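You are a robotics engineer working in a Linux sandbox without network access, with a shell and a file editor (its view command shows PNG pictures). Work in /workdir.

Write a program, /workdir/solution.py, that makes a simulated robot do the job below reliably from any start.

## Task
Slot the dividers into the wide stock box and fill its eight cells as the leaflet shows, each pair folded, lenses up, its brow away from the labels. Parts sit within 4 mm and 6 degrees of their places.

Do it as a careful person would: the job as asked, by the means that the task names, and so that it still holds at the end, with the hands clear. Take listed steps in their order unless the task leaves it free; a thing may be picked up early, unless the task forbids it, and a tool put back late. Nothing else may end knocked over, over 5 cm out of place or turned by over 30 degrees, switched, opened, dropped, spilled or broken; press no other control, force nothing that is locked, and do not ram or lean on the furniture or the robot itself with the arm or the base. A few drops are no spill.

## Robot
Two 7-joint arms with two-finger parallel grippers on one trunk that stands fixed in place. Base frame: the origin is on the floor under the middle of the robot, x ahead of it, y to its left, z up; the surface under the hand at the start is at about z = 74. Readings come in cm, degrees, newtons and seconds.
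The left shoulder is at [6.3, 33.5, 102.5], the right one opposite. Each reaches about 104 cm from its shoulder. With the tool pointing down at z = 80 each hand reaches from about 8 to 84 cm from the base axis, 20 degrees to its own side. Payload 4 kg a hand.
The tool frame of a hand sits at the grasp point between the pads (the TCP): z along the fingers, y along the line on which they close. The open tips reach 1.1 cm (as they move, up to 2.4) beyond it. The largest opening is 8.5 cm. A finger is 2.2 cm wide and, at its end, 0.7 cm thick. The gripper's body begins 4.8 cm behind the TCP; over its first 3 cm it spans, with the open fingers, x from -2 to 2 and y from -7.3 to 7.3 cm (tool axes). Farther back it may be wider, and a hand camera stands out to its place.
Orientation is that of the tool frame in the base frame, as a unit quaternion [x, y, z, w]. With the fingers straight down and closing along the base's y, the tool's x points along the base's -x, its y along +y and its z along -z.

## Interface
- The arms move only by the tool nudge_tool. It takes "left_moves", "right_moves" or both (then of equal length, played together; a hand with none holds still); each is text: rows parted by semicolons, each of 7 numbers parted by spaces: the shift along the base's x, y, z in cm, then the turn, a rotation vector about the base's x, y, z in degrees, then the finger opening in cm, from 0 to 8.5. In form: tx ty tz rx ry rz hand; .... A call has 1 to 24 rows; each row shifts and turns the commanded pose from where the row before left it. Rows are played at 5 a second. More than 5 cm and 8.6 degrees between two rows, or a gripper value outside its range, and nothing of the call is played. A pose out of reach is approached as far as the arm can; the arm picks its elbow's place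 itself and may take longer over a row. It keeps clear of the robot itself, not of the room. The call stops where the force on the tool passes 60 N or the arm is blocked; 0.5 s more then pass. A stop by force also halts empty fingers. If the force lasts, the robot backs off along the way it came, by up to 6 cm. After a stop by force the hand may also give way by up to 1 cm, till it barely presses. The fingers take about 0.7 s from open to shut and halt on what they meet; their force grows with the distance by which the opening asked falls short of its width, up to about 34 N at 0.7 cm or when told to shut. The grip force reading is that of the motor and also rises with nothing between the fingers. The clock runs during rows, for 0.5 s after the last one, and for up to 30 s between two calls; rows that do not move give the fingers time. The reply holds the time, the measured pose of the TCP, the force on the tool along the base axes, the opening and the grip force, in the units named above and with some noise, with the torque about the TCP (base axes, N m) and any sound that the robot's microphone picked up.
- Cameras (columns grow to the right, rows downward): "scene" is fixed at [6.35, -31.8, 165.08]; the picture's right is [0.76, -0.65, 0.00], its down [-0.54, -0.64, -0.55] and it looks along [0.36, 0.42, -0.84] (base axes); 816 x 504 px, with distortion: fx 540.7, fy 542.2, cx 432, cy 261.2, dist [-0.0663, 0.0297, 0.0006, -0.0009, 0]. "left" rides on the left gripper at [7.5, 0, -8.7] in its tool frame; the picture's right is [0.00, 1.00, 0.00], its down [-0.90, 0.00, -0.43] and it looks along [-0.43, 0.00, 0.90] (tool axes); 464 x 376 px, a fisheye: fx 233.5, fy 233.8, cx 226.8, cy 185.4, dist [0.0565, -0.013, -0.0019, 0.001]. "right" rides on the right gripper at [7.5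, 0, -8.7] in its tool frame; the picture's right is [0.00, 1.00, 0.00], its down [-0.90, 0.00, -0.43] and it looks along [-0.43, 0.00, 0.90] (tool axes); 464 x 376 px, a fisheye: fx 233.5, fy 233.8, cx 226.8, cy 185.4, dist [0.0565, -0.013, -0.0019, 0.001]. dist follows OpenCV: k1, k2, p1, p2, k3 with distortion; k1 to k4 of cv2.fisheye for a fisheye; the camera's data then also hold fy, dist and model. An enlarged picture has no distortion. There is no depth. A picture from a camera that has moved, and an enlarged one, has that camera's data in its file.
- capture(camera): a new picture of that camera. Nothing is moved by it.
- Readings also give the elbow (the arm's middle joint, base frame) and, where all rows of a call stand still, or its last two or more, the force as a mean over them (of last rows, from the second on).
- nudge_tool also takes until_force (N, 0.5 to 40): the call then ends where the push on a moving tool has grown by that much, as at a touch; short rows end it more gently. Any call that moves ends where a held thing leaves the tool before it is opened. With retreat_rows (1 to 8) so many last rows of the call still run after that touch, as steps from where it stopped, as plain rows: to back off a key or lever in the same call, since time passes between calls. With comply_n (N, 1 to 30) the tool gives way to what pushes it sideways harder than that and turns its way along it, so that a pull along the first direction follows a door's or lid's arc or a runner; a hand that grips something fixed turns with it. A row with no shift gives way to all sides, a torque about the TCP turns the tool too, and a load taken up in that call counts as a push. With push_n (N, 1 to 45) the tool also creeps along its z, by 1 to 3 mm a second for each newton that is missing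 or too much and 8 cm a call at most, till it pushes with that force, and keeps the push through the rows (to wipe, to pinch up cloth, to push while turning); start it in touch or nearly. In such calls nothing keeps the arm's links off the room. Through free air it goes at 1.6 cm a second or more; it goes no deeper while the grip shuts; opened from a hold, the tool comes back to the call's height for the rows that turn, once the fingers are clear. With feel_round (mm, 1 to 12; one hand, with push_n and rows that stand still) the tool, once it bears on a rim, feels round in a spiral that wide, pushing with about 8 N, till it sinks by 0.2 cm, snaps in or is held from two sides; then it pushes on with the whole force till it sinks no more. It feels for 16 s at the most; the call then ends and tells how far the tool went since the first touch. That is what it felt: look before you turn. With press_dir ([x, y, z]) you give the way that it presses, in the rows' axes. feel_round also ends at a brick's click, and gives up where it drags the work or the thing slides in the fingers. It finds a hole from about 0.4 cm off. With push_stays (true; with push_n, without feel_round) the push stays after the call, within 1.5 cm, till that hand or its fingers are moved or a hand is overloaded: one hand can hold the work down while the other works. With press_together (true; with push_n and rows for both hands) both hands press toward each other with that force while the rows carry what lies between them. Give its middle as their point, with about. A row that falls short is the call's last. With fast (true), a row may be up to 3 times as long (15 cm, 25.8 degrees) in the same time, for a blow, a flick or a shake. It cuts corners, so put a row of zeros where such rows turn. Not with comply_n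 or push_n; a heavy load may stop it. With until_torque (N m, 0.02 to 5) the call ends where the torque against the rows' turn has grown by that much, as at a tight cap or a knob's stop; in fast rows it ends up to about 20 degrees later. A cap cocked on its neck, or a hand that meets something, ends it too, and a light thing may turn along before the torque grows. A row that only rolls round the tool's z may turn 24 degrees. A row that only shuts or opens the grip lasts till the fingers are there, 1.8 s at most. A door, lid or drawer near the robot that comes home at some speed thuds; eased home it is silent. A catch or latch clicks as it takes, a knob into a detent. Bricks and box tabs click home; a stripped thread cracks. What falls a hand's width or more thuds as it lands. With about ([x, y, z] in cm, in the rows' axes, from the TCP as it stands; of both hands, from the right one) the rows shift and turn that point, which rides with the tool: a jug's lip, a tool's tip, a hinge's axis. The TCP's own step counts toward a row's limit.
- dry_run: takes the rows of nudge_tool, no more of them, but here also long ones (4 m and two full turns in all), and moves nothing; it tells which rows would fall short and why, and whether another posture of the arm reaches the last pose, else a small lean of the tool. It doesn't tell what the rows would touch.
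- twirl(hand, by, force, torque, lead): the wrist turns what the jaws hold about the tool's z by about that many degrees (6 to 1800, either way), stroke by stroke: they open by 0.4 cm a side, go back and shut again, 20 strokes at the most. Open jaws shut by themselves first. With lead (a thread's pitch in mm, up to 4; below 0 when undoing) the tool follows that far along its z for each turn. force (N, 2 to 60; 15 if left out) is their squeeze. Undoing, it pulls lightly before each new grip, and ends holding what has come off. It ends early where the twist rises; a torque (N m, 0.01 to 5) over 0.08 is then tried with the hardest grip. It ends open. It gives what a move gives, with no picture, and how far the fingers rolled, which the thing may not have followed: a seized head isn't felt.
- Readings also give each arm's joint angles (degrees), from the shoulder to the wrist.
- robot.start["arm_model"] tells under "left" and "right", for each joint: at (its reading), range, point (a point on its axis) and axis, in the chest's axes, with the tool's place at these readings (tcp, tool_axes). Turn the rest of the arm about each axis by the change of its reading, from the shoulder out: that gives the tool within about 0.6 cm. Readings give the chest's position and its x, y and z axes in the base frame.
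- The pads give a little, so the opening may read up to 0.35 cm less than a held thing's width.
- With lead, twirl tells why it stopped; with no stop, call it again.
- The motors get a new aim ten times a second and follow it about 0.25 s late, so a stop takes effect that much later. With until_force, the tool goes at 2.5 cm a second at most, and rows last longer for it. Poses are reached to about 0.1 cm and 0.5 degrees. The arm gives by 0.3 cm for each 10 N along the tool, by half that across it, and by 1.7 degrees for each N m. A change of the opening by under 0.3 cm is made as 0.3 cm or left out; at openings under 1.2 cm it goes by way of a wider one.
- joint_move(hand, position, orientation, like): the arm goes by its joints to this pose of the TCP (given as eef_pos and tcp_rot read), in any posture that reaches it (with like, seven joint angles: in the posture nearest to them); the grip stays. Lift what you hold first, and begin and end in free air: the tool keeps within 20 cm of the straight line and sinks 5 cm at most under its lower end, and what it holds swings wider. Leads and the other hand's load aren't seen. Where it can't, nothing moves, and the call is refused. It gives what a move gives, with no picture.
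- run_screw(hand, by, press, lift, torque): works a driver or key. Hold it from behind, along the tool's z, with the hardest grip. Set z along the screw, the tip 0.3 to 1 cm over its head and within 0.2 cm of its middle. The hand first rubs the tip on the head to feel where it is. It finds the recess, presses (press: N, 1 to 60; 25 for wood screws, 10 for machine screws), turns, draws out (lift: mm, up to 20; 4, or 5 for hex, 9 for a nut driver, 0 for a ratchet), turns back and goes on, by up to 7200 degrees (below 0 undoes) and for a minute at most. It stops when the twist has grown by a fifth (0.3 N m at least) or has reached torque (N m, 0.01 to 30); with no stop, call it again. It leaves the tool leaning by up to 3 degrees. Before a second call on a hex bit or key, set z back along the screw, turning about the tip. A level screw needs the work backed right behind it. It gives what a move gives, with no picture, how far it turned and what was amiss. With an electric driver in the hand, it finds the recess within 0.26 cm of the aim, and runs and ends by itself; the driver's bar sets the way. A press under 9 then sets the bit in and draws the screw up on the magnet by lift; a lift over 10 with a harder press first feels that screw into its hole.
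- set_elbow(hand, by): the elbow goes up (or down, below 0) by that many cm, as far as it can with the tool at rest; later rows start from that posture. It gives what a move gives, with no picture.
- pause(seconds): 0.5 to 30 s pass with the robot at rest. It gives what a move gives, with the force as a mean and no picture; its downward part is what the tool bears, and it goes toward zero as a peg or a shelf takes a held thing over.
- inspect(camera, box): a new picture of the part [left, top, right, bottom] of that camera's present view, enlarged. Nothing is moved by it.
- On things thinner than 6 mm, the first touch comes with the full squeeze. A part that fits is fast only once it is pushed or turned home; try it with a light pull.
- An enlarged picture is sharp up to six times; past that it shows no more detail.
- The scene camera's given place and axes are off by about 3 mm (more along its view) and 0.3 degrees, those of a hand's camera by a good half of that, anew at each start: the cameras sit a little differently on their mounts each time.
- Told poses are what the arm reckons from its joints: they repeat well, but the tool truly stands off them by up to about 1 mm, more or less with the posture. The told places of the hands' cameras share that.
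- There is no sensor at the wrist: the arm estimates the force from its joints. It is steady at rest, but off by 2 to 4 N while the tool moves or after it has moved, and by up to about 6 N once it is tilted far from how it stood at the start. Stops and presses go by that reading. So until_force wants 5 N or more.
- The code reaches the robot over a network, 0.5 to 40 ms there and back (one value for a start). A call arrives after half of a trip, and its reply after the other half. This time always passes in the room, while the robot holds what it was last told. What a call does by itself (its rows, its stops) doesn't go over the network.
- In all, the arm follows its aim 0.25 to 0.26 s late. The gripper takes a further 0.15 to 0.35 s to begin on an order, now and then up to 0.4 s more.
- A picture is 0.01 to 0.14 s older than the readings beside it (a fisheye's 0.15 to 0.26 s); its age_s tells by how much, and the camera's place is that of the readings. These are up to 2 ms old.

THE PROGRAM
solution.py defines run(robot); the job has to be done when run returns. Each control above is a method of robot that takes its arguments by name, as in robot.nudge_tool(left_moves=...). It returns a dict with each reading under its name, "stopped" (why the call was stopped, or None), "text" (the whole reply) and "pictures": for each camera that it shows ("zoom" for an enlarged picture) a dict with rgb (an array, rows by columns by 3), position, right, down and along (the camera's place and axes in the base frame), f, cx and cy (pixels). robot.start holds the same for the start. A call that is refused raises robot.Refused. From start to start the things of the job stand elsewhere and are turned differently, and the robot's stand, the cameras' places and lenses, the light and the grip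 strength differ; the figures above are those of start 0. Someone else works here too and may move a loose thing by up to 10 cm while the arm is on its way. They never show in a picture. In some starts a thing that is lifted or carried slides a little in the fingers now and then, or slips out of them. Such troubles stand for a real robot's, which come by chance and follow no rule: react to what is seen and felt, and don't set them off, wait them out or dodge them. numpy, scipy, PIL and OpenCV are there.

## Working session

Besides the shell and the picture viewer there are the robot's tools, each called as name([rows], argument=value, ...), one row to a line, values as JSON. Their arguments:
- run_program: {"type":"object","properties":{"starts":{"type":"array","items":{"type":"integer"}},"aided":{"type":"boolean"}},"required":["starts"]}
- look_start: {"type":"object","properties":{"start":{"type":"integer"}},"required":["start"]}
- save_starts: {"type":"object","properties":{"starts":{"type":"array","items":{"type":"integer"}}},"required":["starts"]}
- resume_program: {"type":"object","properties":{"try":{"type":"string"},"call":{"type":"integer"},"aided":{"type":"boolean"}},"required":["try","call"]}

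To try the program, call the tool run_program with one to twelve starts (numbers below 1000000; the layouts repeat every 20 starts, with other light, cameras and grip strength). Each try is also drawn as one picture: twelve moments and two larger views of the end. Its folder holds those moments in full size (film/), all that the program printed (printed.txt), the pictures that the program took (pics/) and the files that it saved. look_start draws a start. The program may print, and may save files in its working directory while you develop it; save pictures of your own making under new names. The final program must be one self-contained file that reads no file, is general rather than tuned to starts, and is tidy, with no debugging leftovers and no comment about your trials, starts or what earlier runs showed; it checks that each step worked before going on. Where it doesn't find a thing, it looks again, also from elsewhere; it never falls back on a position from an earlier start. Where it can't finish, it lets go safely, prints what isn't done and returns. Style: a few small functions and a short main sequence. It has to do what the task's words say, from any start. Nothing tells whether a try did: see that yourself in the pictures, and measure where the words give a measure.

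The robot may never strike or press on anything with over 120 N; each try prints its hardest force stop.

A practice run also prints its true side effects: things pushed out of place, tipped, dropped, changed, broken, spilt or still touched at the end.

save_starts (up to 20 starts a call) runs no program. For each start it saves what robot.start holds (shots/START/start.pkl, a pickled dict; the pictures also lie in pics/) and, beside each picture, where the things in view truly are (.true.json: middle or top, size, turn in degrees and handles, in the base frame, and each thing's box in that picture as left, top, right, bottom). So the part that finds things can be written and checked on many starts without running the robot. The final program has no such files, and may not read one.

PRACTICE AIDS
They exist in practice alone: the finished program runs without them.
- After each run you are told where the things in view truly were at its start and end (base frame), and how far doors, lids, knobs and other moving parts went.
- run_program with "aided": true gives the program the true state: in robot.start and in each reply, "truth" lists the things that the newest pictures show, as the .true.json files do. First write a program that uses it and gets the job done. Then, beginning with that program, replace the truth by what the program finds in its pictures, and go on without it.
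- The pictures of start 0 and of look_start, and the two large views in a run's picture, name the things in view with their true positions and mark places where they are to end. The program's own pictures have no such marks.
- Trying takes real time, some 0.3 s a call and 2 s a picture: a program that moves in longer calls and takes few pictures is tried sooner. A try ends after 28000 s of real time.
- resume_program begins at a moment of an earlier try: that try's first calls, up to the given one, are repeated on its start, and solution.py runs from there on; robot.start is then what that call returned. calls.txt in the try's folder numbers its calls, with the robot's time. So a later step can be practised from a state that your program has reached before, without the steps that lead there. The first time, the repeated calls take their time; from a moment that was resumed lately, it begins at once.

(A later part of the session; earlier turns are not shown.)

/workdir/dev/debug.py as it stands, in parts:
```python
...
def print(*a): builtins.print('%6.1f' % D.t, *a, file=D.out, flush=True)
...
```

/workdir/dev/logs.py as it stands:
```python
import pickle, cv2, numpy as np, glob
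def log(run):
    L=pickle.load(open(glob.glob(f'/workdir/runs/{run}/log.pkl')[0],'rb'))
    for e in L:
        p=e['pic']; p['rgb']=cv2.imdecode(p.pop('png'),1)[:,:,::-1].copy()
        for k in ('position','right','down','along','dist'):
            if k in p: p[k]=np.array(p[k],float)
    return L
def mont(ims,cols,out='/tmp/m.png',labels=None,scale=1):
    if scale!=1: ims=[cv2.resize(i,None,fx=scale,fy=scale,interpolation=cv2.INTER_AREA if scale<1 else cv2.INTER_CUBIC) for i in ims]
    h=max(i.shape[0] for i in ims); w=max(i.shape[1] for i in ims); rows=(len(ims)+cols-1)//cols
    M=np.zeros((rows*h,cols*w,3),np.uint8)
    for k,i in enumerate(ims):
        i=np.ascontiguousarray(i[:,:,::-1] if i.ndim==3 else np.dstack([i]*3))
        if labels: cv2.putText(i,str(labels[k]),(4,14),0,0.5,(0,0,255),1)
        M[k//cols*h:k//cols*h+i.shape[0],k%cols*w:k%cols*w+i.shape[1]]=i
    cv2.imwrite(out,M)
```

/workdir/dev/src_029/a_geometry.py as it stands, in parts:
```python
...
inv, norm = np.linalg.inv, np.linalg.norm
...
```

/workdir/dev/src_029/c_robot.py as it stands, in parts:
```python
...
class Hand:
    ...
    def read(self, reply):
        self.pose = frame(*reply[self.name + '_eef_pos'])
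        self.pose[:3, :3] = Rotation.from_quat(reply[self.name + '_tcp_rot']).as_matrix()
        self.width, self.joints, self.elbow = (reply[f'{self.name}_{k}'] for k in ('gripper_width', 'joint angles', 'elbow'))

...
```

```bash
cd /workdir; cat src/d_steps.py; cat dev/build.sh
```

```text
# ---------------------------------------------------------------- the dividers

ATTEMPTS = 7
FINGERTIP = frame(z=-2.4)


def next_spare(bench, kind):
    """The rough pose of the divider of this kind that stands nearest to the box."""
    if not bench.spares.get(kind):
        bench.survey()
        for sort in DIVIDER_LENGTH:
            missing = sum(seat[0] == sort and seat not in bench.seated for seat in SEATS)
            found = search_dividers(bench.views, bench.box, sort)[:missing]
            bench.spares[sort] = sorted(found, key=lambda T: norm(difference(bench.box, T)[:2]))
    if not bench.spares[kind]:
        raise Failed('none is to be seen')
    return bench.spares[kind].pop(0)


def plan_divider(bench, kind, T, seat):
    """A hand, which way round it faces along the divider, and its grasp, clear of the crossing dividers."""
    options = []
    shifts = (0, -3, 3, -6, -8) if kind == 'brown' else (-2.2, 2.7, -6, 6, -9)
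    for hand, yaw, shift, pitch in product(bench.hands, (0, 180), shifts, (15, 5, 25, 35)):
        facing, grasp = frame(yaw=yaw), frame(shift, 0, -2, pitch=-pitch) @ DOWN @ FINGERTIP
        poses = [up(place @ facing @ grasp, height) for place in (T, seat) for height in (0, LIFT)]
        cost = abs(shift) + abs(pitch - 15) / 8 + max(abs(hand.posture(P).twist) for P in poses) / 40
        options.append((cost + (hand is not bench.hand) + 4 * bench.strain(hand, *poses), hand, facing, grasp))
    return cheapest(options, 'no hand reaches both it and its place')


def stands_at(T, place, length, rise=0.65):
    """Whether both ends of a divider are where they would be in this place."""
    _, y, z = apply(inv(place) @ T, [[-length / 2, 0, 0], [length / 2, 0, 0]]).T
    return abs(y).max() < 0.45 and -1.2 < z.min() and z.max() < rise


def locate_divider(bench, kind, T, hand):
    """The pose of the divider near T, from one view beside it and one straight over it."""
    length, inside, y = DIVIDER_LENGTH[kind], in_box(bench.box, T), (inv(bench.box) @ T)[1, 3]
    open_side = -bench.box[:3, 0] if kind == 'white' else bench.box[:3, 1] * (-1 if inside and y < -5 else 1)
    side, hands, slack = np.sign(T[:3, 1] @ open_side), None if inside else [hand], 0.6 if inside else 1.1
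    sharp = apply(T, [(x * length, 0, z) for x in np.linspace(-0.55, 0.55, 12) for z in (1, -2)])
    for aside, height in ((10, 20), (8, 19), (12, 23)):
        with suppress(Failed):
            beside = bench.look(T @ frame(0 if inside else length / 2), side * aside, height, hands, sharp)
            over = bench.look(T, 0, height, hands)
            upright = sight_plane(over, T, length, -slack, slack)
            top = bench.box[2, 3] + DIVIDER_HEIGHT - (BOX_DEPTH if inside else RIM_OVER_BOARD)
            level = divider_in_planes(T, length, [upright, (0, 0, 1, -top)])
            slant = sight_plane(beside, level, length, *sorted([0.6 * side, -2 * side]), 0.05 if inside else 0.5)
            found = divider_in_planes(T, length, [upright, slant])
            if inside:
                return found
            if -1.5 < found[2, 3] - top < 2.5 and not in_box(bench.box, found):
                shift = divider_shift(beside, over, found, length)
                return (level if stands_at(found, level, length, 0.95) else found) @ frame(shift)
    raise Failed('it does not stand where it was')


def take_divider(bench, hand, T, grasp):
    """Lifts the divider and returns the grasp as it came about."""
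    tool = T @ grasp
    bench.travel(hand, DIVIDER_OPENING, up(tool, 7), up(tool, 3))
    if hand.feel(up(tool, 2.8), tool) > 1.25:
        raise Failed('the fingers did not come down beside it')
    hand.take(0.1, 0.6)
    hand.move(up(hand.source, LIFT), step=2)
    return grasp @ offset(difference(tool, hand.source) * [1, 0, 1, 0, 1, 0])  # the pads centre and square it


def insert_divider(bench, kind, place, facing, grasp):
    """Wiggles one end in first, leans it on its wall and wiggles the other end in; tells whether it entered."""
    hand, tilt, shift = bench.hand, np.degrees(1.7 / DIVIDER_LENGTH[kind]), (grasp @ inv(FINGERTIP))[0, 3]
    low = -np.sign(shift if abs(shift) > 1 else facing[0, 0])
    short = 0.4 if place in ('left', 'right') else -0.2  # next to a wall the fingers need the room over the rim
    hand.move(up(bench.box @ SEATS[kind, place] @ facing @ grasp, LIFT - 0.4))
    bench.aim(apply(bench.box, RIM[:, :3]))
    foot = bench.box @ SEATS[kind, place] @ facing @ frame(z=-DIVIDER_HEIGHT)
    entry = np.array([(-0.3, 4.2, tilt), (-0.25, 3.7, tilt), (0.3, 3.2, tilt), (0.3, 2.6, tilt / 2.5), (0.25, 2.1, 0)])
    wiggled = zip(np.vstack([np.linspace(a, b, 8) for a, b in zip(entry, entry[1:])]), cycle((0, 0.25, 0, -0.25)))
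    steps = [((-0.3, 6.5, tilt), 0), *wiggled, ((0.15, 1.9, 0), 0), ((0.15, short, 0), 0)]
    way = [foot @ frame(low * x, y, z, pitch=low * pitch) @ frame(z=DIVIDER_HEIGHT) @ grasp for (x, z, pitch), y in steps]
    hand.move(way[0])
    return hand.feel(*way) + short < 1.35 and hand.width > 0.1


def press_divider(bench, kind, T, seat):
    """Presses a divider that hangs in its seat down with shut fingers, where it stands highest."""
    x, options = np.clip(-6 * pitch_of(inv(seat) @ T), -9, 9) * DIVIDER_LENGTH[kind] / 24, []
    for hand, yaw, pitch in product(bench.hands, (0, 180), (5, 20, 35)):
        tool = seat @ frame(x, 0, np.sin(np.radians(pitch)) - 0.2, yaw, -pitch) @ DOWN @ FINGERTIP
        options.append((pitch / 30 + (hand is not bench.hand) + bench.strain(hand, tool, up(tool, LIFT)), hand, tool))
    hand, tool = cheapest(options, 'no hand can press it down')
    bench.travel(hand, 0, up(tool, LIFT), up(tool, 4.5))
    hand.feel(up(tool, 4.3), tool, force=15)


def slot_divider(bench, kind, place):
    """Brings a divider to its seat and measures that it stands there."""
    T, rack, presses, length = None, None, 0, DIVIDER_LENGTH[kind]
    for _ in range(ATTEMPTS):
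        try:
            rough = next_spare(bench, kind) if T is None else T
            T = T if in_box(bench.box, rough) else None
            hand, facing, grasp = plan_divider(bench, kind, rough, bench.box @ SEATS[kind, place])
            T = locate_divider(bench, kind, rough @ facing, hand) @ facing
            seat = bench.box @ SEATS[kind, place]
            if stands_at(T, seat, length):
                return bench.seated.append((kind, place))
            if stands_at(T, seat, length, rise=2.85) and (presses := presses + 1) % 3:
                press_divider(bench, kind, T, seat)
            else:
                rack = rack if in_box(bench.box, T) else T
                grasp = take_divider(bench, hand, T @ facing, grasp)
                if not insert_divider(bench, kind, place, facing, grasp):
                    T, hand.source = rack, rack @ facing @ grasp
                    raise Failed('it did not go down')
                hand.let_go()
            T = seat
        except Failed as failure:
            print(f'{place} {kind} divider: {failure}')
            bench.recover()
        if T is not None and in_box(bench.box, T):
            T = bench.box @ SEATS[kind, place]
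    raise Failed(f'the {place} {kind} divider is not in its place')


# ---------------------------------------------------------------- the glasses

TIP, DEPTH, JAW, CARRY = 2.05, 1.0, PAIR_OPENING / 2, 4.8
# Pad, rib, links and body with camera, in the tool's axes: x from, x to, |y| from, |y| to, and z of the front face.
GRIPPER = np.array([(-1.1, 1.1, JAW, JAW + 0.75, TIP), (-0.75, 0.75, JAW, JAW + 1, TIP - 0.6),
                    (-2, 2, JAW, JAW + 3, TIP - 4.9), (-4.5, 10, -4.5, 4.5, -6.8)])
CORNERS = np.array([(x, y * side, part[4]) for part in GRIPPER[2:] for x in part[:2] for y in part[2:4] for side in (1, -1)] +
                   [(x, y, -31) for x in (-5, 5) for y in (-5, 5)])


def distances(tool, points):
    """How far each point stays from the gripper as it comes in along its fingers to this pose."""
    x, y, z = apply(inv(tool), points).T[:, :, None]
    sides = GRIPPER[:, 0] - x, x - GRIPPER[:, 1], GRIPPER[:, 2] - abs(y), abs(y) - GRIPPER[:, 3], z - GRIPPER[:, 4]
    return np.max(sides, axis=0).min(1)


def crowding(bench, tool):
    """A cost for tilting the tool and for coming near the table, the cells' walls or the leaflet behind the racks."""
    tool = inv(bench.box) @ tool
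    x, y, z = apply(tool, CORNERS).T
    walls = WALLS[norm(WALLS - tool[:3, 3], axis=1) < 13]
    room = min(distances(tool, walls).min(initial=1) - 0.15, z.min() + RIM_OVER_BOARD - 0.5)
    leaflet = np.minimum(x - 26 - z / 2, (30 - abs(y)) / 2).max().clip(0, 5)
    return np.degrees(np.arccos(min(1, -tool[2, 2]))) / 20 + shortage(room) + leaflet / 2


def shortage(room):
    return 8 * max(0.15 - room, 0) + 60 * max(-0.15 - room, 0)


def effort(bench, hand, tool):
    """A cost for the arm's posture at this pose of the tool, on its way there, and lifted."""
    strain = bench.strain(hand, tool, tool @ frame(z=-7), up(tool, LIFT))
    return 1.5 * strain + abs(hand.posture(tool).twist) / 150 + 0.15 * (hand is not bench.hand)


def pair_grasps(T, kind):
    """Costs and ways to take one lens between the nose gap and the outer rim, leaning away from the end of the cell."""
    lying = 15 * round(pitch_of(T) / 15)
    flat, upright = np.cos(np.radians(lying)), np.sin(np.radians(lying))
    for side, x, lean, pitch, flip in product((1, -1), (0, 0.5, -0.4), (7.5, 3, -12), range(-60, 61, 15), (0, 180)):
        depth = 0.55 + abs(lean + 3) / 23 - 0.9 * abs(np.sin(np.radians(pitch)) * flat)
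        lens = frame(x - 1.3 + 0.6 * upright, 3.4 * side, 0.45, roll=lean * side)
        grasp = lens @ frame(pitch=pitch - lying) @ frame(yaw=flip) @ DOWN @ frame(z=depth - TIP)
        room = (distances(grasp, WIRES[kind][:, :3]) - WIRES[kind][:, 3]).min()
        unusual = 0.6 * (x != 0) + 3 * max(-x * upright, 0) + (lean != 7.5) + 0.7 * (side < 0)
        yield shortage(room + 0.15) + unusual, grasp


def resting_places(bench, name, T):
    """Costs and places for a pair that cannot go to its cell in one grasp: on a freed spot, or righted in place."""
    balls, spine = WIRES[name[1]], np.outer(np.linspace(-5, 5, 5), [0, 1, 0])
    others = [bench.seen[other] if other in bench.seen else next(sightings(bench, other), bench.box)
              for other in CELLS if other != name]
    taken = cKDTree(np.vstack([apply(S, spine) for S in others]))
    spots = [(frame(*S[:3, 3], yaw_of(bench.box) + yaw), abs(yaw) / 180)
             for S in bench.spots.values() if abs(pitch_of(S)) < 10 for yaw in range(-135, 181, 45)]
    if abs(pitch_of(T)) > 35 and not in_box(bench.box, T):
        ground = (apply(T, balls[:, :3])[:, 2] - balls[:, 3]).min()
        spots += [(frame(*T[:2, 3], ground + PAIR_HEIGHT, yaw_of(T) + yaw), 1) for yaw in (0, 180)]
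    pitches = (0, 25 * np.sign(pitch_of(T))) if abs(pitch_of(T)) < 135 else (90, -90, 105)
    for (spot, cost), pitch in product(spots, pitches):
        lying = frame(pitch=pitch) @ RESTING
        place = up(spot @ lying, (balls[:, 3] - apply(lying, balls[:, :3])[:, 2]).max() - PAIR_HEIGHT)
        if taken.query(apply(place, spine))[0].min() > 6.5:
            yield cost + 0.5 * (pitch != 0) + norm(difference(T, place)[:3]) / 50, place


def plan_pair(bench, name, T, view, tried):
    """A hand, a grasp and a resting place for a pair; the place is None where it can go straight to its cell."""
    border = np.vstack([outline(view, colour) for colour in ROWS])
    others = view.ground(border[wire_gaps(view, border, T, WIRES[name[1]])[3] > 0.6], T[2, 3] + 0.4)
    others = others[norm(others - T[:3, 3], axis=1) < 12]
    picks = []
    for cost, grasp in pair_grasps(T, name[1]):
        cost += crowding(bench, T @ grasp) + min(np.sum(distances(T @ grasp, others) < 0.2) / 5, 4)
        cost += sum(norm(difference(grasp, old) / [1, 1, 1, 20, 20, 500]) < 0.3 for old in tried)
        picks += [(cost + effort(bench, hand, T @ grasp), hand, grasp) for hand in bench.hands if cost < 12]
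    picks = sorted((pick for pick in picks if pick[0] < np.inf), key=lambda pick: pick[0])

    def options(picks, places):
        for (cost, hand, grasp), (extra, place) in product(picks, places):
            tool = (bench.box @ CELLS[name] if place is None else place) @ grasp
            if (cost := cost + effort(bench, hand, tool)) < np.inf and (crowded := crowding(bench, tool)) < 4:
                yield cost + extra + crowded, hand, grasp, place
    return cheapest(list(options(picks, [(0, None)])) or options(picks[:40], resting_places(bench, name, T)),
                    'no hand can take it where it lies')


def sightings(bench, name):
    """Where the survey shows a pair like this one, the clearest first."""
    found = [search_pair(view, name, bench.box[2, 3] - RIM_OVER_BOARD + PAIR_HEIGHT) for view in bench.views]
    while (best := best_of(found))[0] > 0.3:
        yield best[1]
        found = [(score, T) for score, T in found if score and norm(difference(T, best[1])[:3]) > 4]


def places_to_look(bench, name):
    if name in bench.seen:
        yield bench.seen.pop(name)
    yield from sightings(bench, name)
    bench.survey()
    yield from sightings(bench, name)


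def locate_pair(bench, name):
    """The pose of a pair, measured from straight above it, and that view."""
    for T in places_to_look(bench, name):
        for height in (21, 20, 19):
            with suppress(Failed):
                view = bench.look(frame(*T[:3, 3], yaw_of(bench.box)), height=height)
                score, found = search_pair(view, name, T[2, 3], T)
                if score < 0.4:
                    break
                moved, T = norm(found[:3, 3] - T[:3, 3]), found
                if moved < 1.5 and score > 0.65:
                    bench.seen[name] = T
                    return T, view
    raise Failed('it is not to be seen')


def range_pair(bench, name, T, view):
    """The pose of a pair with more views from aside, since one view tells its height poorly."""
    spot = frame(*T[:3, 3], yaw_of(bench.box))
    views = [view, bench.look(spot, -10 * np.sign((inv(bench.box) @ T)[1, 3]), 19)]
    if abs(T[2, 2]) < 0.8:
        views.append(bench.look(spot @ frame(-10), height=20))
    starts = [frame(*unit(T[:3, 3] - view.eye) * farther) @ T for farther in (0, 1.5)]
    score, found = best_of(fit_pair(views, name, start, [1.5, 1.5, 1.5, 5, 4, 5], 1.2) for start in starts)
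    if score < 0.35:
        raise Failed('it has moved')
    return found


def confirm_pair(hand, name, T):
    """The pose of a pair from close by; it has to be where it was seen from above."""
    score, found = fit_pair([hand.view()], name, T, [0.3, 0.3, 0.25, 2, 4, 3], 0.6)
    if score < 0.28 or norm(difference(T, found)[:3]) > 0.8:
        raise Failed('it has moved')
    return found


def take_pair(bench, hand, name, T, grasp):
    bench.travel(hand, PAIR_OPENING, T @ grasp @ frame(z=-7), T @ grasp @ frame(z=-2.8))
    T = confirm_pair(hand, name, T)
    if hand.feel(T @ grasp @ frame(z=-2.6), T @ grasp) > 0.4:
        raise Failed('the fingers did not come down beside its lens')
    confirm_pair(hand, name, T)
    hand.take(4.3, 5.5)
    hand.move(up(hand.pose, bench.box[2, 3] + CARRY - T[2, 3]), step=2)


def held_grasps(view, hand, name, grasp):
    """The grasp as the camera shows it, and the same with the pair's sag between the pads partly left uncorrected."""
    pads = frame(z=TIP - DEPTH)
    starts = [hand.pose @ pads @ frame(pitch=sag) @ inv(grasp @ pads) for sag in (0, 20, -20, 45, -45)]
    score, T = best_of(fit_pair([view], name, T, [0.5, 0.3, 0.5, 5, 15, 5], 0.7) for T in starts)
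    actual = inv(T) @ hand.pose if score > 0.4 else grasp
    sag = difference(grasp, actual)[4]
    return [actual @ pads @ frame(pitch=-sag * share) @ inv(pads) for share in (0, 0.5, 1)]


def set_pair_down(bench, name, grasp, place):
    """Lowers the held pair by touch into its cell, or onto a resting place."""
    hand = bench.hand
    for _ in range(3):
        target = bench.box @ CELLS[name] if place is None else place
        over = up(target @ grasp, bench.box[2, 3] + CARRY - target[2, 3])
        hand.move(up(hand.pose, max(0, over[2, 3] - hand.pose[2, 3])), over)
        grasps = held_grasps(bench.aim(), hand, name, grasp)
        target = bench.box @ CELLS[name] if place is None else place
        tools = [(6 * abs(x), target @ frame(x) @ actual) for x in np.arange(-3, 4) * 0.12 for actual in grasps]
        tool, = cheapest([(cost + crowding(bench, T), T) for cost, T in tools], 'the fingers find no room')
        hand.move(up(tool, 5.5))
        if hand.feel(up(tool, 5.3), up(tool, -0.1)) < (0.8 if place is None else 1.5):
            bench.seen[name] = target
            return hand.let_go()
    raise Failed('it did not go down')


def is_home(T, cell, slack):
    x, y, z, roll, pitch, yaw = difference(cell, T)
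    return norm([x, y]) < slack and abs(yaw) < 13 * slack and abs(z) < 0.9 and norm([roll, pitch]) < 7


def fill_cell(bench, name):
    """Brings a pair to its cell until it is measured to lie there; tells whether it does."""
    tried = []
    for attempt in range(ATTEMPTS):
        try:
            T, view = locate_pair(bench, name)
            if is_home(T, bench.box @ CELLS[name], 0.31 if attempt == 1 else 0.37):
                return True
            T = range_pair(bench, name, T, view)
            hand, grasp, place = plan_pair(bench, name, T, view, tried)
            tried.append(grasp)
            if not in_box(bench.box, T):
                bench.spots.setdefault(name, T)
            take_pair(bench, hand, name, T, grasp)
            set_pair_down(bench, name, grasp, place)
        except Failed as failure:
            print(f'{" ".join(name)}: {failure}')
            bench.recover()
    return False


# ---------------------------------------------------------------- the job

def do_job(bench):
    bench.find_box()
    for hand in bench.hands:
        bench.calibrate(hand)
    for kind, place in SEATS:
        slot_divider(bench, kind, place)
    for kind in COLUMNS:
        for name in [(colour, kind) for colour in ROWS if not fill_cell(bench, (colour, kind))]:
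            fill_cell(bench, name)
    missing = [' '.join(name) for name in CELLS if not fill_cell(bench, name)]
    if missing:
        raise Failed('not in their cells: ' + ', '.join(missing))


def run(robot):
    bench = Bench(robot)
    try:
        do_job(bench)
        print('Done: all dividers and all pairs are in their places.')
    except (Failed, robot.Refused) as failure:
        print(f'The box is not finished: {failure}.')
    with suppress(Failed, robot.Refused):
        bench.hand.put_back()
        if bench.box is not None:
            bench.park(bench.hand)
#!/bin/bash
cd /workdir
cat src/a_geometry.py src/b_vision.py src/c_robot.py src/d_steps.py > solution.py
[ "$1" = debug ] && sed "/^#FAULT/r dev/${2:-none}.py" dev/debug.py >> solution.py
python -m pyflakes solution.py 2>/dev/null; python -c "import ast;ast.parse(open('/workdir/solution.py').read())"; wc -l solution.py
```

```bash
cd /workdir; cat dev/debug.py; cat dev/t47.py; cat dev/com.py; tail -40 runs/029_start138/out.txt
```

```text
# ======== development wrapper
import builtins, pickle, time, traceback
class D: pass
class Cap(BaseException): pass
def print(*a): builtins.print('%6.1f' % D.t, *a, file=D.out, flush=True)
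def _f(a, n=2): return '[' + ' '.join('%.*f' % (n, v) for v in np.ravel(a)) + ']'
class _Robot:
    def __init__(s, r): s.r, s.start, s.Refused, s.n = r, r.start, r.Refused, 0
    def __getattr__(s, n):
        def f(**k):
            if D.t > D.cap: raise Cap()
            r = getattr(s.r, n)(**k); s.n += 1; D.t = r.get('t', D.t); D.calls = s.n
            if n == 'capture':
                pic = dict(r['pictures'][k['camera']]); pic['png'] = cv2.imencode('.png', pic.pop('rgb')[:, :, ::-1])[1]
                D.truth = r.get('truth') or []
                h = [h for h in D.bench.hands if h.name == k['camera']][0]
                tag = [f.name for f in traceback.extract_stack() if f.name not in ('f', 'aim', 'view', 'glance', 'look', 'g', '<genexpr>', 'best_of')][-1]
                D.log.append(dict(tag=tag, cur=D.cur, hand=h.name, pic=pic, tool=h.pose.copy(), mount=h.mount.copy(), box=D.bench.box, width=h.width, truth=D.truth, t=D.t, call=s.n))
                _note()
            elif n == 'inspect':
                pic = dict(r['pictures']['zoom']); pic['png'] = cv2.imencode('.png', pic.pop('rgb')[:, :, ::-1])[1]
                D.log[-1].setdefault('zooms', []).append((k['box'], pic))
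            else:
                D.reply = r
                if D.bench.box is not None: D.el = max(D.el, apply(inv(D.bench.box), r['left_elbow'])[1])
                h = D.bench.hand.name
                D.J.append((s.n, D.t, h, r[h + '_eef_pos'], r[h + '_tcp_rot'], r[h + '_joint angles'], r[h + '_elbow'], r[h + '_ft_force']))
                if n != 'nudge_tool' and D.t > 20: print('   ', n, h, _f(D.bench.hand.joints, 0), '->', _f(r[h + '_joint angles'], 0))
                if r['stopped']: print('    stop call', s.n, h, r[h + '_eef_pos'], 'F', r[h + '_ft_force'], 'w', r[h + '_gripper_width'], r['stopped'][11:110])
            return r
        return f
def _true(name, near):
    l = sorted([t for t in D.truth if t['name'] == name], key=lambda t: norm(np.array(t['centre']) - near))
    return l[0] if l else None
def _note():
    for t in D.truth:
        if t['name'] == 'wide stock box': D.box = frame(*t['centre'][:2], 78.4, (t['yaw'] + 45) % 90 - 45)
        if 'glasses' in t['name']:
            o = D.known.get(t['name'])
            if o and t['name'] != D.cur and norm(np.subtract(o['centre'], t['centre'])) > 0.25: print('  TRUTH moved', t['name'], o['centre'], t['centre'], t['yaw'], t['tilt'])
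            D.known[t['name']] = t
def _boxerr(): return _f(difference(D.box, D.bench.box)[[0, 1, 2, 5]]) if any(t['name'] == 'wide stock box' for t in D.truth) else ''
def _pairerr(name, T):
    t = _true(' '.join(name), T[:3, 3])
    if t is None: return ''
    return 'err ' + _f(np.r_[T[:3, 3] - t['centre'], (yaw_of(T) - t['yaw'] - 90 + 180) % 360 - 180]) + ' tilt %.0f/%.0f' % (np.degrees(np.arccos(T[2, 2])), t['tilt'])
def _wrap(owner, name, after=None, before=None):
    old = owner[name] if isinstance(owner, dict) else getattr(owner, name)
    def g(*a, **k):
        if before: before(*a, **k)
        r = old(*a, **k)
        if after: after(r, *a, **k)
        return r
    owner.__setitem__(name, g) if isinstance(owner, dict) else setattr(owner, name, g)
_G = globals()
def _cur(c): D.cur = c; print('==', c, 'call', D.calls)
def _div(T, bench, kind, rough, hand):
    t = _true(kind + ' divider', T[:3, 3] - [0, 0, 2.1]); s = ''
    if t: s = 'err ' + _f(apply(inv(T), np.add(t['centre'], [0, 0, 2.1]))) + ' true top %.1f tilt %d' % (t['foot_top_z'][1], t['tilt'])
    E = inv(bench.box) @ T
    print('  divider at', _f(E[:3, 3]), 'yaw %.1f pitch %.1f' % (yaw_of(E), pitch_of(E)), 'from rough', _f(difference(rough, T)[:3]), s, 'box', _boxerr())
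def _loc(r, bench, name):
    print('  located score %.2f' % D.score, 'to cell', _f(difference(bench.box @ CELLS[name], r[0])), _pairerr(name, r[0]), 'box', _boxerr())
def _fitbox(r, view, T, *a, **k):
    D.log[-1]['support'] = r[0]
    if r[0] < 0.7 and D.bench.box is not None and not a[1:]: print('    box support %.2f' % r[0], D.log[-1]['tag'], len(D.log) - 1)
def _score(r, *a): D.score = r[0]
def _best(r, *a): D.best = r
def _held(r, view, hand, name, grasp):
    print('  held score %.2f' % D.best[0], _f(difference(grasp, r[0])), 'w', hand.width, _pairerr(name, hand.pose @ inv(r[0])), 'box', _boxerr())
def _feel(r, hand, *p, **k):
    if abs(r) > 0.15: print('    feel left %.2f' % r, 'w', hand.width)
def _go(r, hand, *p, **k):
    if not r and not D.reply['stopped']: print('    SHORT', hand.name, _f(hand.pose[:3, 3]), _f(p[-1][:3, 3]), _f(hand.joints, 0), _f(hand.posture(p[-1]), 0))
def _plan(r, bench, name, T, *a):
    print('  plan', r[0].name, 'grasp', _f((r[1] @ frame(z=TIP - DEPTH))[:3, 3]), 'axis', _f(r[1][:3, 2]), 'flip', r[1][0, 0] < 0, 'place', None if r[2] is None else (_f((inv(bench.box) @ r[2])[:3, 3]), round(pitch_of(r[2]))))
_wrap(_G, 'slot_divider', before=lambda b, k, p: _cur(k + ' divider ' + p))
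_wrap(_G, 'fill_cell', before=lambda b, n: _cur(' '.join(n)))
_wrap(_G, 'locate_divider', _div)
_wrap(_G, 'stands_at', lambda r, T, P, L, *a, **k: abs(difference(P, T)[1]) < 2 and print('    ends', _f(apply(inv(P) @ T, [[-L / 2, 0, 0], [L / 2, 0, 0]])[:, 1:]), r))
_wrap(_G, 'plan_divider', lambda r, *a: print('  plan', r[0].name, 'yaw', round(yaw_of(r[1])), 'grasp', _f(r[2][:3, 3])))
_wrap(_G, 'locate_pair', _loc)
_wrap(_G, 'plan_pair', _plan)
_wrap(_G, 'range_pair', lambda r, b, n, T, v: print('  range %.2f' % D.score, _f(difference(T, r)), _pairerr(n, r)))
_wrap(_G, 'fit_box', _fitbox)
_wrap(_G, 'fit_pair', _score)
_wrap(_G, 'best_of', _best)
_wrap(_G, 'held_grasps', _held)
_wrap(_G, 'confirm_pair', lambda r, h, n, T: print('  confirm %.2f' % D.score, _f(difference(T, r)), _pairerr(n, r)))
_wrap(Hand, 'feel', _feel)
_wrap(Hand, 'go', _go)
_wrap(Bench, 'find_box', lambda r, b: print('box', _f(b.box[:3, 3]), '%.1f' % yaw_of(b.box), _boxerr()))
_wrap(Bench, 'calibrate', lambda r, b, h: print('calibrated', _f(b.box[:3, 3]), '%.1f' % yaw_of(b.box), _boxerr()))
_wrap(Bench, 'survey', lambda r, b: print('survey', len(b.views)))
_wrap(Bench, '__init__', lambda r, b, robot: setattr(D, 'bench', b))
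_wrap(_G, 'press_divider', lambda r, *a: print('  pressed'))
#FAULT
_run = run
def run(robot):
    D.out, D.t, D.log, D.truth, D.known, D.cur, D.box, D.el, D.calls = open('out.txt', 'w'), 0, [], [], {}, None, None, 0, 0
    D.cap, D.J = 1100, []
    t0, c0 = time.time(), time.process_time()
    try: _run(_Robot(robot))
    except Cap: print('TIME CAP')
    except Exception: print(traceback.format_exc())
    finally:
        print('real %.0f cpu %.0f calls %d pics %d elbow %.0f' % (time.time() - t0, time.process_time() - c0, D.calls, len(D.log), D.el))
        pickle.dump(D.log, open('log.pkl', 'wb')); pickle.dump(D.J, open('joints.pkl', 'wb'))
exec(open('/workdir/dev/com.py').read())
import glob,os,pickle
A=[]
for d in sorted(sum((glob.glob('/workdir/runs/%s_*'%n) for n in sys.argv[1:]),[])):
    if 'Done' not in open(d+'/out.txt').read(): continue
    L=pickle.load(open(d+'/log.pkl','rb')); K={}; D={}
    for e in L[-8:]:
        for t in e['truth']:
            if 'divider' not in t['name']: K[t['name']]=t
            else:
                c=inv(L[-1]['box'])@np.r_[t['centre'],1]; D[min((s for s in SEATS if s[0] in t['name']),key=lambda s:norm(SEATS[s][:2,3]-c[:2]))]=t['centre'][:2]
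    p=np.array([SEATS[s][:2,3] for s in D])@[1,1j]; q=np.array(list(D.values()))@[1,1j]
    a=np.angle(np.vdot(p-p.mean(),q-q.mean())); c=q.mean()-p.mean()*np.exp(1j*a); B=frame(c.real,c.imag,78.4,np.degrees(a))
    E=[]
    for name,C in CELLS.items():
        t=K[' '.join(name)]; e=apply(inv(B),t['centre'])-C[:3,3]; E.append([*e,(t['yaw']+90-yaw_of(B)+180)%360-180,t['tilt']])
    E=np.array(E); A.append(E); r=norm(E[:,:2],axis=1)
    print(os.path.basename(d)[9:],len(D),'max r %.2f'%r.max(),'yaw %.1f'%abs(E[:,3]).max(),'tilt %.0f'%E[:,4].max(),'mean',E[:,:2].mean(0),'box est',difference(B,L[-1]['box'])[[0,1,2,5]])
A=np.array(A); print(np.c_[A.mean(0)[:,:2],A.std(0)[:,:2]]); r=norm(A[...,:2],axis=2).ravel(); print(np.sort(r)[-10:], r.mean())
import sys; sys.path.insert(0,'/workdir/dev')
from logs import *
for f in ('a_geometry','b_vision','c_robot','d_steps'): exec(open('/workdir/src/%s.py'%f).read())
np.set_printoptions(precision=2,suppress=True,linewidth=170)
def V(e,sharp=True,mount=None):
    z=e.get('zooms',[]) if sharp else []
    v=View(e['pic'],e['tool'],e['mount'] if mount is None else mount,e['width'],3 if z else 1)
    for b,p in z: v.sharpen(np.array(b),{**p,'rgb':cv2.imdecode(p['png'],1)[:,:,::-1]})
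    return v
def crop(e,v,Ts,name,half=60,scale=5,mask=False):
    c=v.project(Ts[0][:3,3]).astype(int); im=e['pic']['rgb'].copy()
    M=np.array([[scale,0,(half-c[0])*scale+(scale-1)/2],[0,scale,(half-c[1])*scale+(scale-1)/2]],float)
    out=cv2.warpAffine(im,M,(2*half*scale,2*half*scale),flags=cv2.INTER_CUBIC)
    if mask:
        m=cv2.warpAffine(v.tint(name[0]),M,(2*half*scale,2*half*scale),flags=cv2.INTER_NEAREST).astype(np.uint8)
        cs,_=cv2.findContours(m,cv2.RETR_LIST,cv2.CHAIN_APPROX_NONE); cv2.drawContours(out,cs,-1,(255,255,255),1)
    for T,col in zip(Ts,((0,255,0),(0,255,255),(255,0,255))):
        for p in v.project(apply(T,WIRES[name[1]][::2,:3]))@M[:,:2].T+M[:,2]: cv2.circle(out,tuple(p.round().astype(int)),1,col,-1)
    return out
 488.6     feel left 0.16 w 4.97
 493.0   located score 0.85 to cell [-0.06 0.17 0.56 1.24 -0.08 -0.29] err [0.05 -0.05 0.51 0.05] tilt 6/5 box 
 493.0 == red reading glasses call 385
 501.2   located score 0.86 to cell [35.01 35.45 -3.55 -5.93 -1.02 -40.26] err [0.01 0.02 0.12 0.08] tilt 2/7 box 
 503.1   range 0.88 [-0.01 -0.02 -0.05 -0.30 2.71 -0.05] err [-0.01 0.01 0.07 0.04] tilt 3/7
 503.1   plan left grasp [-1.30 3.40 0.44] axis [0.00 0.13 -0.99] flip True place None
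 505.7     set_elbow left [45 48 44 94 3 40 -13] -> [23 41 7 94 40 48 -43]
 512.1   confirm 0.88 [-0.12 -0.08 0.02 0.44 3.34 -0.01] err [-0.16 0.02 0.10 0.00] tilt 6/7
 513.9   confirm 0.87 [-0.03 0.03 0.03 1.42 1.02 0.92] err [-0.15 0.06 0.13 0.76] tilt 7/7
 527.2   held score 0.87 [-0.07 0.01 0.04 0.54 -1.13 -0.50] w 4.93 err [-0.26 0.03 0.04 -0.54] tilt 5/4 box 
 531.6     stop call 405 left [29.91, 3.83, 78.41] F [0.2, 0.5, 2.5] w 4.87 row 8 (left hand): the force on the tool changed by as much as was asked; the commanded pose now li
 531.6     feel left 0.26 w 4.87
 537.5     set_elbow left [18 47 -63 104 46 72 80] -> [51 30 -7 105 12 55 114]
 543.8   located score 0.91 to cell [0.33 0.00 0.40 1.64 -0.08 0.15] err [-0.01 0.05 0.33 -0.35] tilt 6/5 box 
 552.1   range 0.85 [0.03 0.02 -0.09 -1.31 -0.05 -0.24] err [0.03 0.08 0.24 -0.59] tilt 5/5
 552.1   plan right grasp [-1.30 -3.40 0.44] axis [0.00 -0.13 -0.99] flip False place None
 554.8   confirm 0.83 [0.00 -0.15 -0.17 -1.01 -1.70 0.43] err [0.03 -0.06 0.06 -0.18] tilt 4/5
 556.1     stop call 417 right [30.02, -2.5, 80.56] F [0.1, 0.5, 2.8] w 5.71 row 3 (right hand): the force on the tool changed by as much as was asked; the commanded pose now l
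 557.3     stop call 418 right [30.02, -2.53, 80.57] F [1.5, -0.2, 2.7] w 5.71 row 3 (right hand): the force on the tool changed by as much as was asked; the commanded pose now l
 557.3     feel left 2.68 w 5.71
 557.3 red reading glasses: the fingers did not come down beside its lens
 562.0   located score 0.90 to cell [0.34 0.02 0.45 0.74 -0.08 -0.03] err [0.04 -0.01 0.40 -0.68] tilt 5/5 box 
 562.0 == blue sunglasses call 423
 564.4   located score 0.86 to cell [-0.02 -0.16 -0.01 -0.45 -0.06 -0.25] err [0.01 -0.01 -0.01 0.12] tilt 4/5 box 
 564.4 == green sunglasses call 425
 566.0   located score 0.90 to cell [-0.09 -0.09 0.24 -0.04 -0.14 -0.08] err [0.02 0.04 0.14 0.28] tilt 4/5 box 
 566.0 == yellow sunglasses call 427
 567.5   located score 0.82 to cell [-0.14 -0.03 0.25 0.52 -0.09 0.29] err [-0.04 0.02 0.13 -0.37] tilt 5/5 box 
 567.5 == red sunglasses call 429
 569.1   located score 0.88 to cell [-0.21 -0.04 0.32 0.40 -0.10 0.43] err [0.00 0.02 0.29 -0.18] tilt 5/5 box 
 569.1 == blue reading glasses call 431
 571.4   located score 0.83 to cell [0.08 0.03 0.39 0.29 -0.01 0.52] err [0.08 -0.15 0.31 0.74] tilt 5/5 box 
 571.4 == green reading glasses call 433
 572.9   located score 0.88 to cell [0.05 -0.12 0.39 -0.51 -0.06 0.08] err [0.04 -0.09 0.24 0.41] tilt 4/5 box 
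 572.9 == yellow reading glasses call 435
 574.3   located score 0.86 to cell [-0.07 0.16 0.50 0.82 -0.11 -0.34] err [0.02 0.01 0.46 -0.07] tilt 5/5 box 
 574.3 == red reading glasses call 437
 575.8   located score 0.90 to cell [0.34 0.03 0.52 0.86 -0.10 -0.07] err [0.06 -0.03 0.44 -0.80] tilt 5/5 box 
 575.8 Done: all dividers and all pairs are in their places.
 579.5 real 1384 cpu 41 calls 440 pics 117 elbow 32
```

```bash
cd /workdir; cat dev/show.py; cat > /tmp/a.py <<'E'
exec(open('/workdir/dev/com.py').read())
L=log('029_start138')
for i,e in enumerate(L):
    if e['t']>500: print(i,e['tag'],e['t'],e['hand'],(inv(e['box'])@e['tool'])[:3,3],e['tool'][:3,2],e['width'])
E
python /tmp/a.py; sed -n 410,422p runs/029_start138/calls.txt | cut -c1-400
```

```text
import sys; sys.path.insert(0,'/workdir/dev')
from logs import *
ims=[];lab=[];cache={}
cols,scale=int(sys.argv[1]),float(sys.argv[2])
for a in sys.argv[3:]:
    r,i=a.split(':')
    if r not in cache: cache[r]=log(r)
    for k in i.split(','):
        e=cache[r][int(k)]; ims.append(e['pic']['rgb']); lab.append('%s %s %s'%(r,k,e['tag']))
mont(ims,cols,labels=lab,scale=scale)
99 locate_pair 501.2 left [20.87 28.26  7.24] [ 0.24  0.   -0.97] 8.47
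100 range_pair 503.1 left [21.03 23.26  7.59] [ 0.24  0.49 -0.84] 8.47
101 confirm_pair 512.1 left [27.14 31.28  1.6 ] [ 0.03  0.1  -0.99] 5.67
102 confirm_pair 513.9 left [27.3  31.37 -1.03] [-0.01  0.14 -0.99] 5.67
103 set_pair_down 527.2 left [-10.23  -4.49   6.56] [-0.01  0.21 -0.98] 4.93
104 locate_pair 543.8 left [-14.05  -7.35   8.94] [ 0.25  0.   -0.97] 8.5
105 range_pair 552.1 right [-13.7   -2.59   8.65] [ 0.25 -0.49 -0.84] 8.47
106 confirm_pair 554.8 right [ -9.88 -10.6    2.53] [ 0.   -0.05 -1.  ] 5.71
107 recover 560.3 right [-5.12  0.   13.74] [ 0.24  0.   -0.97] 8.47
108 locate_pair 562.0 right [-13.87  -7.41   9.26] [ 0.24  0.   -0.97] 8.47
109 locate_pair 564.4 right [3.62 7.04 8.88] [ 0.24 -0.   -0.97] 8.47
110 locate_pair 566.0 right [-2.38  7.34  9.11] [ 0.24  0.   -0.97] 8.47
111 locate_pair 567.5 right [-8.33  7.21  9.28] [ 0.24  0.   -0.97] 8.47
112 locate_pair 569.1 right [-14.3    7.43   9.3 ] [ 0.25  0.   -0.97] 8.5
113 locate_pair 571.4 right [ 3.72 -7.62  9.31] [ 0.24 -0.   -0.97] 8.47
114 locate_pair 572.9 right [-2.29 -7.44  9.22] [ 0.24  0.01 -0.97] 8.5
115 locate_pair 574.3 right [-8.21 -7.36  9.59] [ 0.24  0.   -0.97] 8.5
116 locate_pair 575.8 right [-13.69  -7.54   9.38] [ 0.24  0.   -0.97] 8.47
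410 543.8 s nudge_tool
411 543.8 s capture
412 549.0 s nudge_tool
413 552.1 s nudge_tool
414 552.1 s capture
415 554.8 s nudge_tool
416 554.8 s capture
417 556.1 s nudge_tool
418 557.3 s nudge_tool
419 558.8 s nudge_tool
420 560.3 s nudge_tool
421 560.4 s capture
422 562.0 s nudge_tool
```

```bash
cd /workdir; python dev/show.py 3 1.3 029_start138:102,103,104,105,106,108
```

```text
(no output)
```

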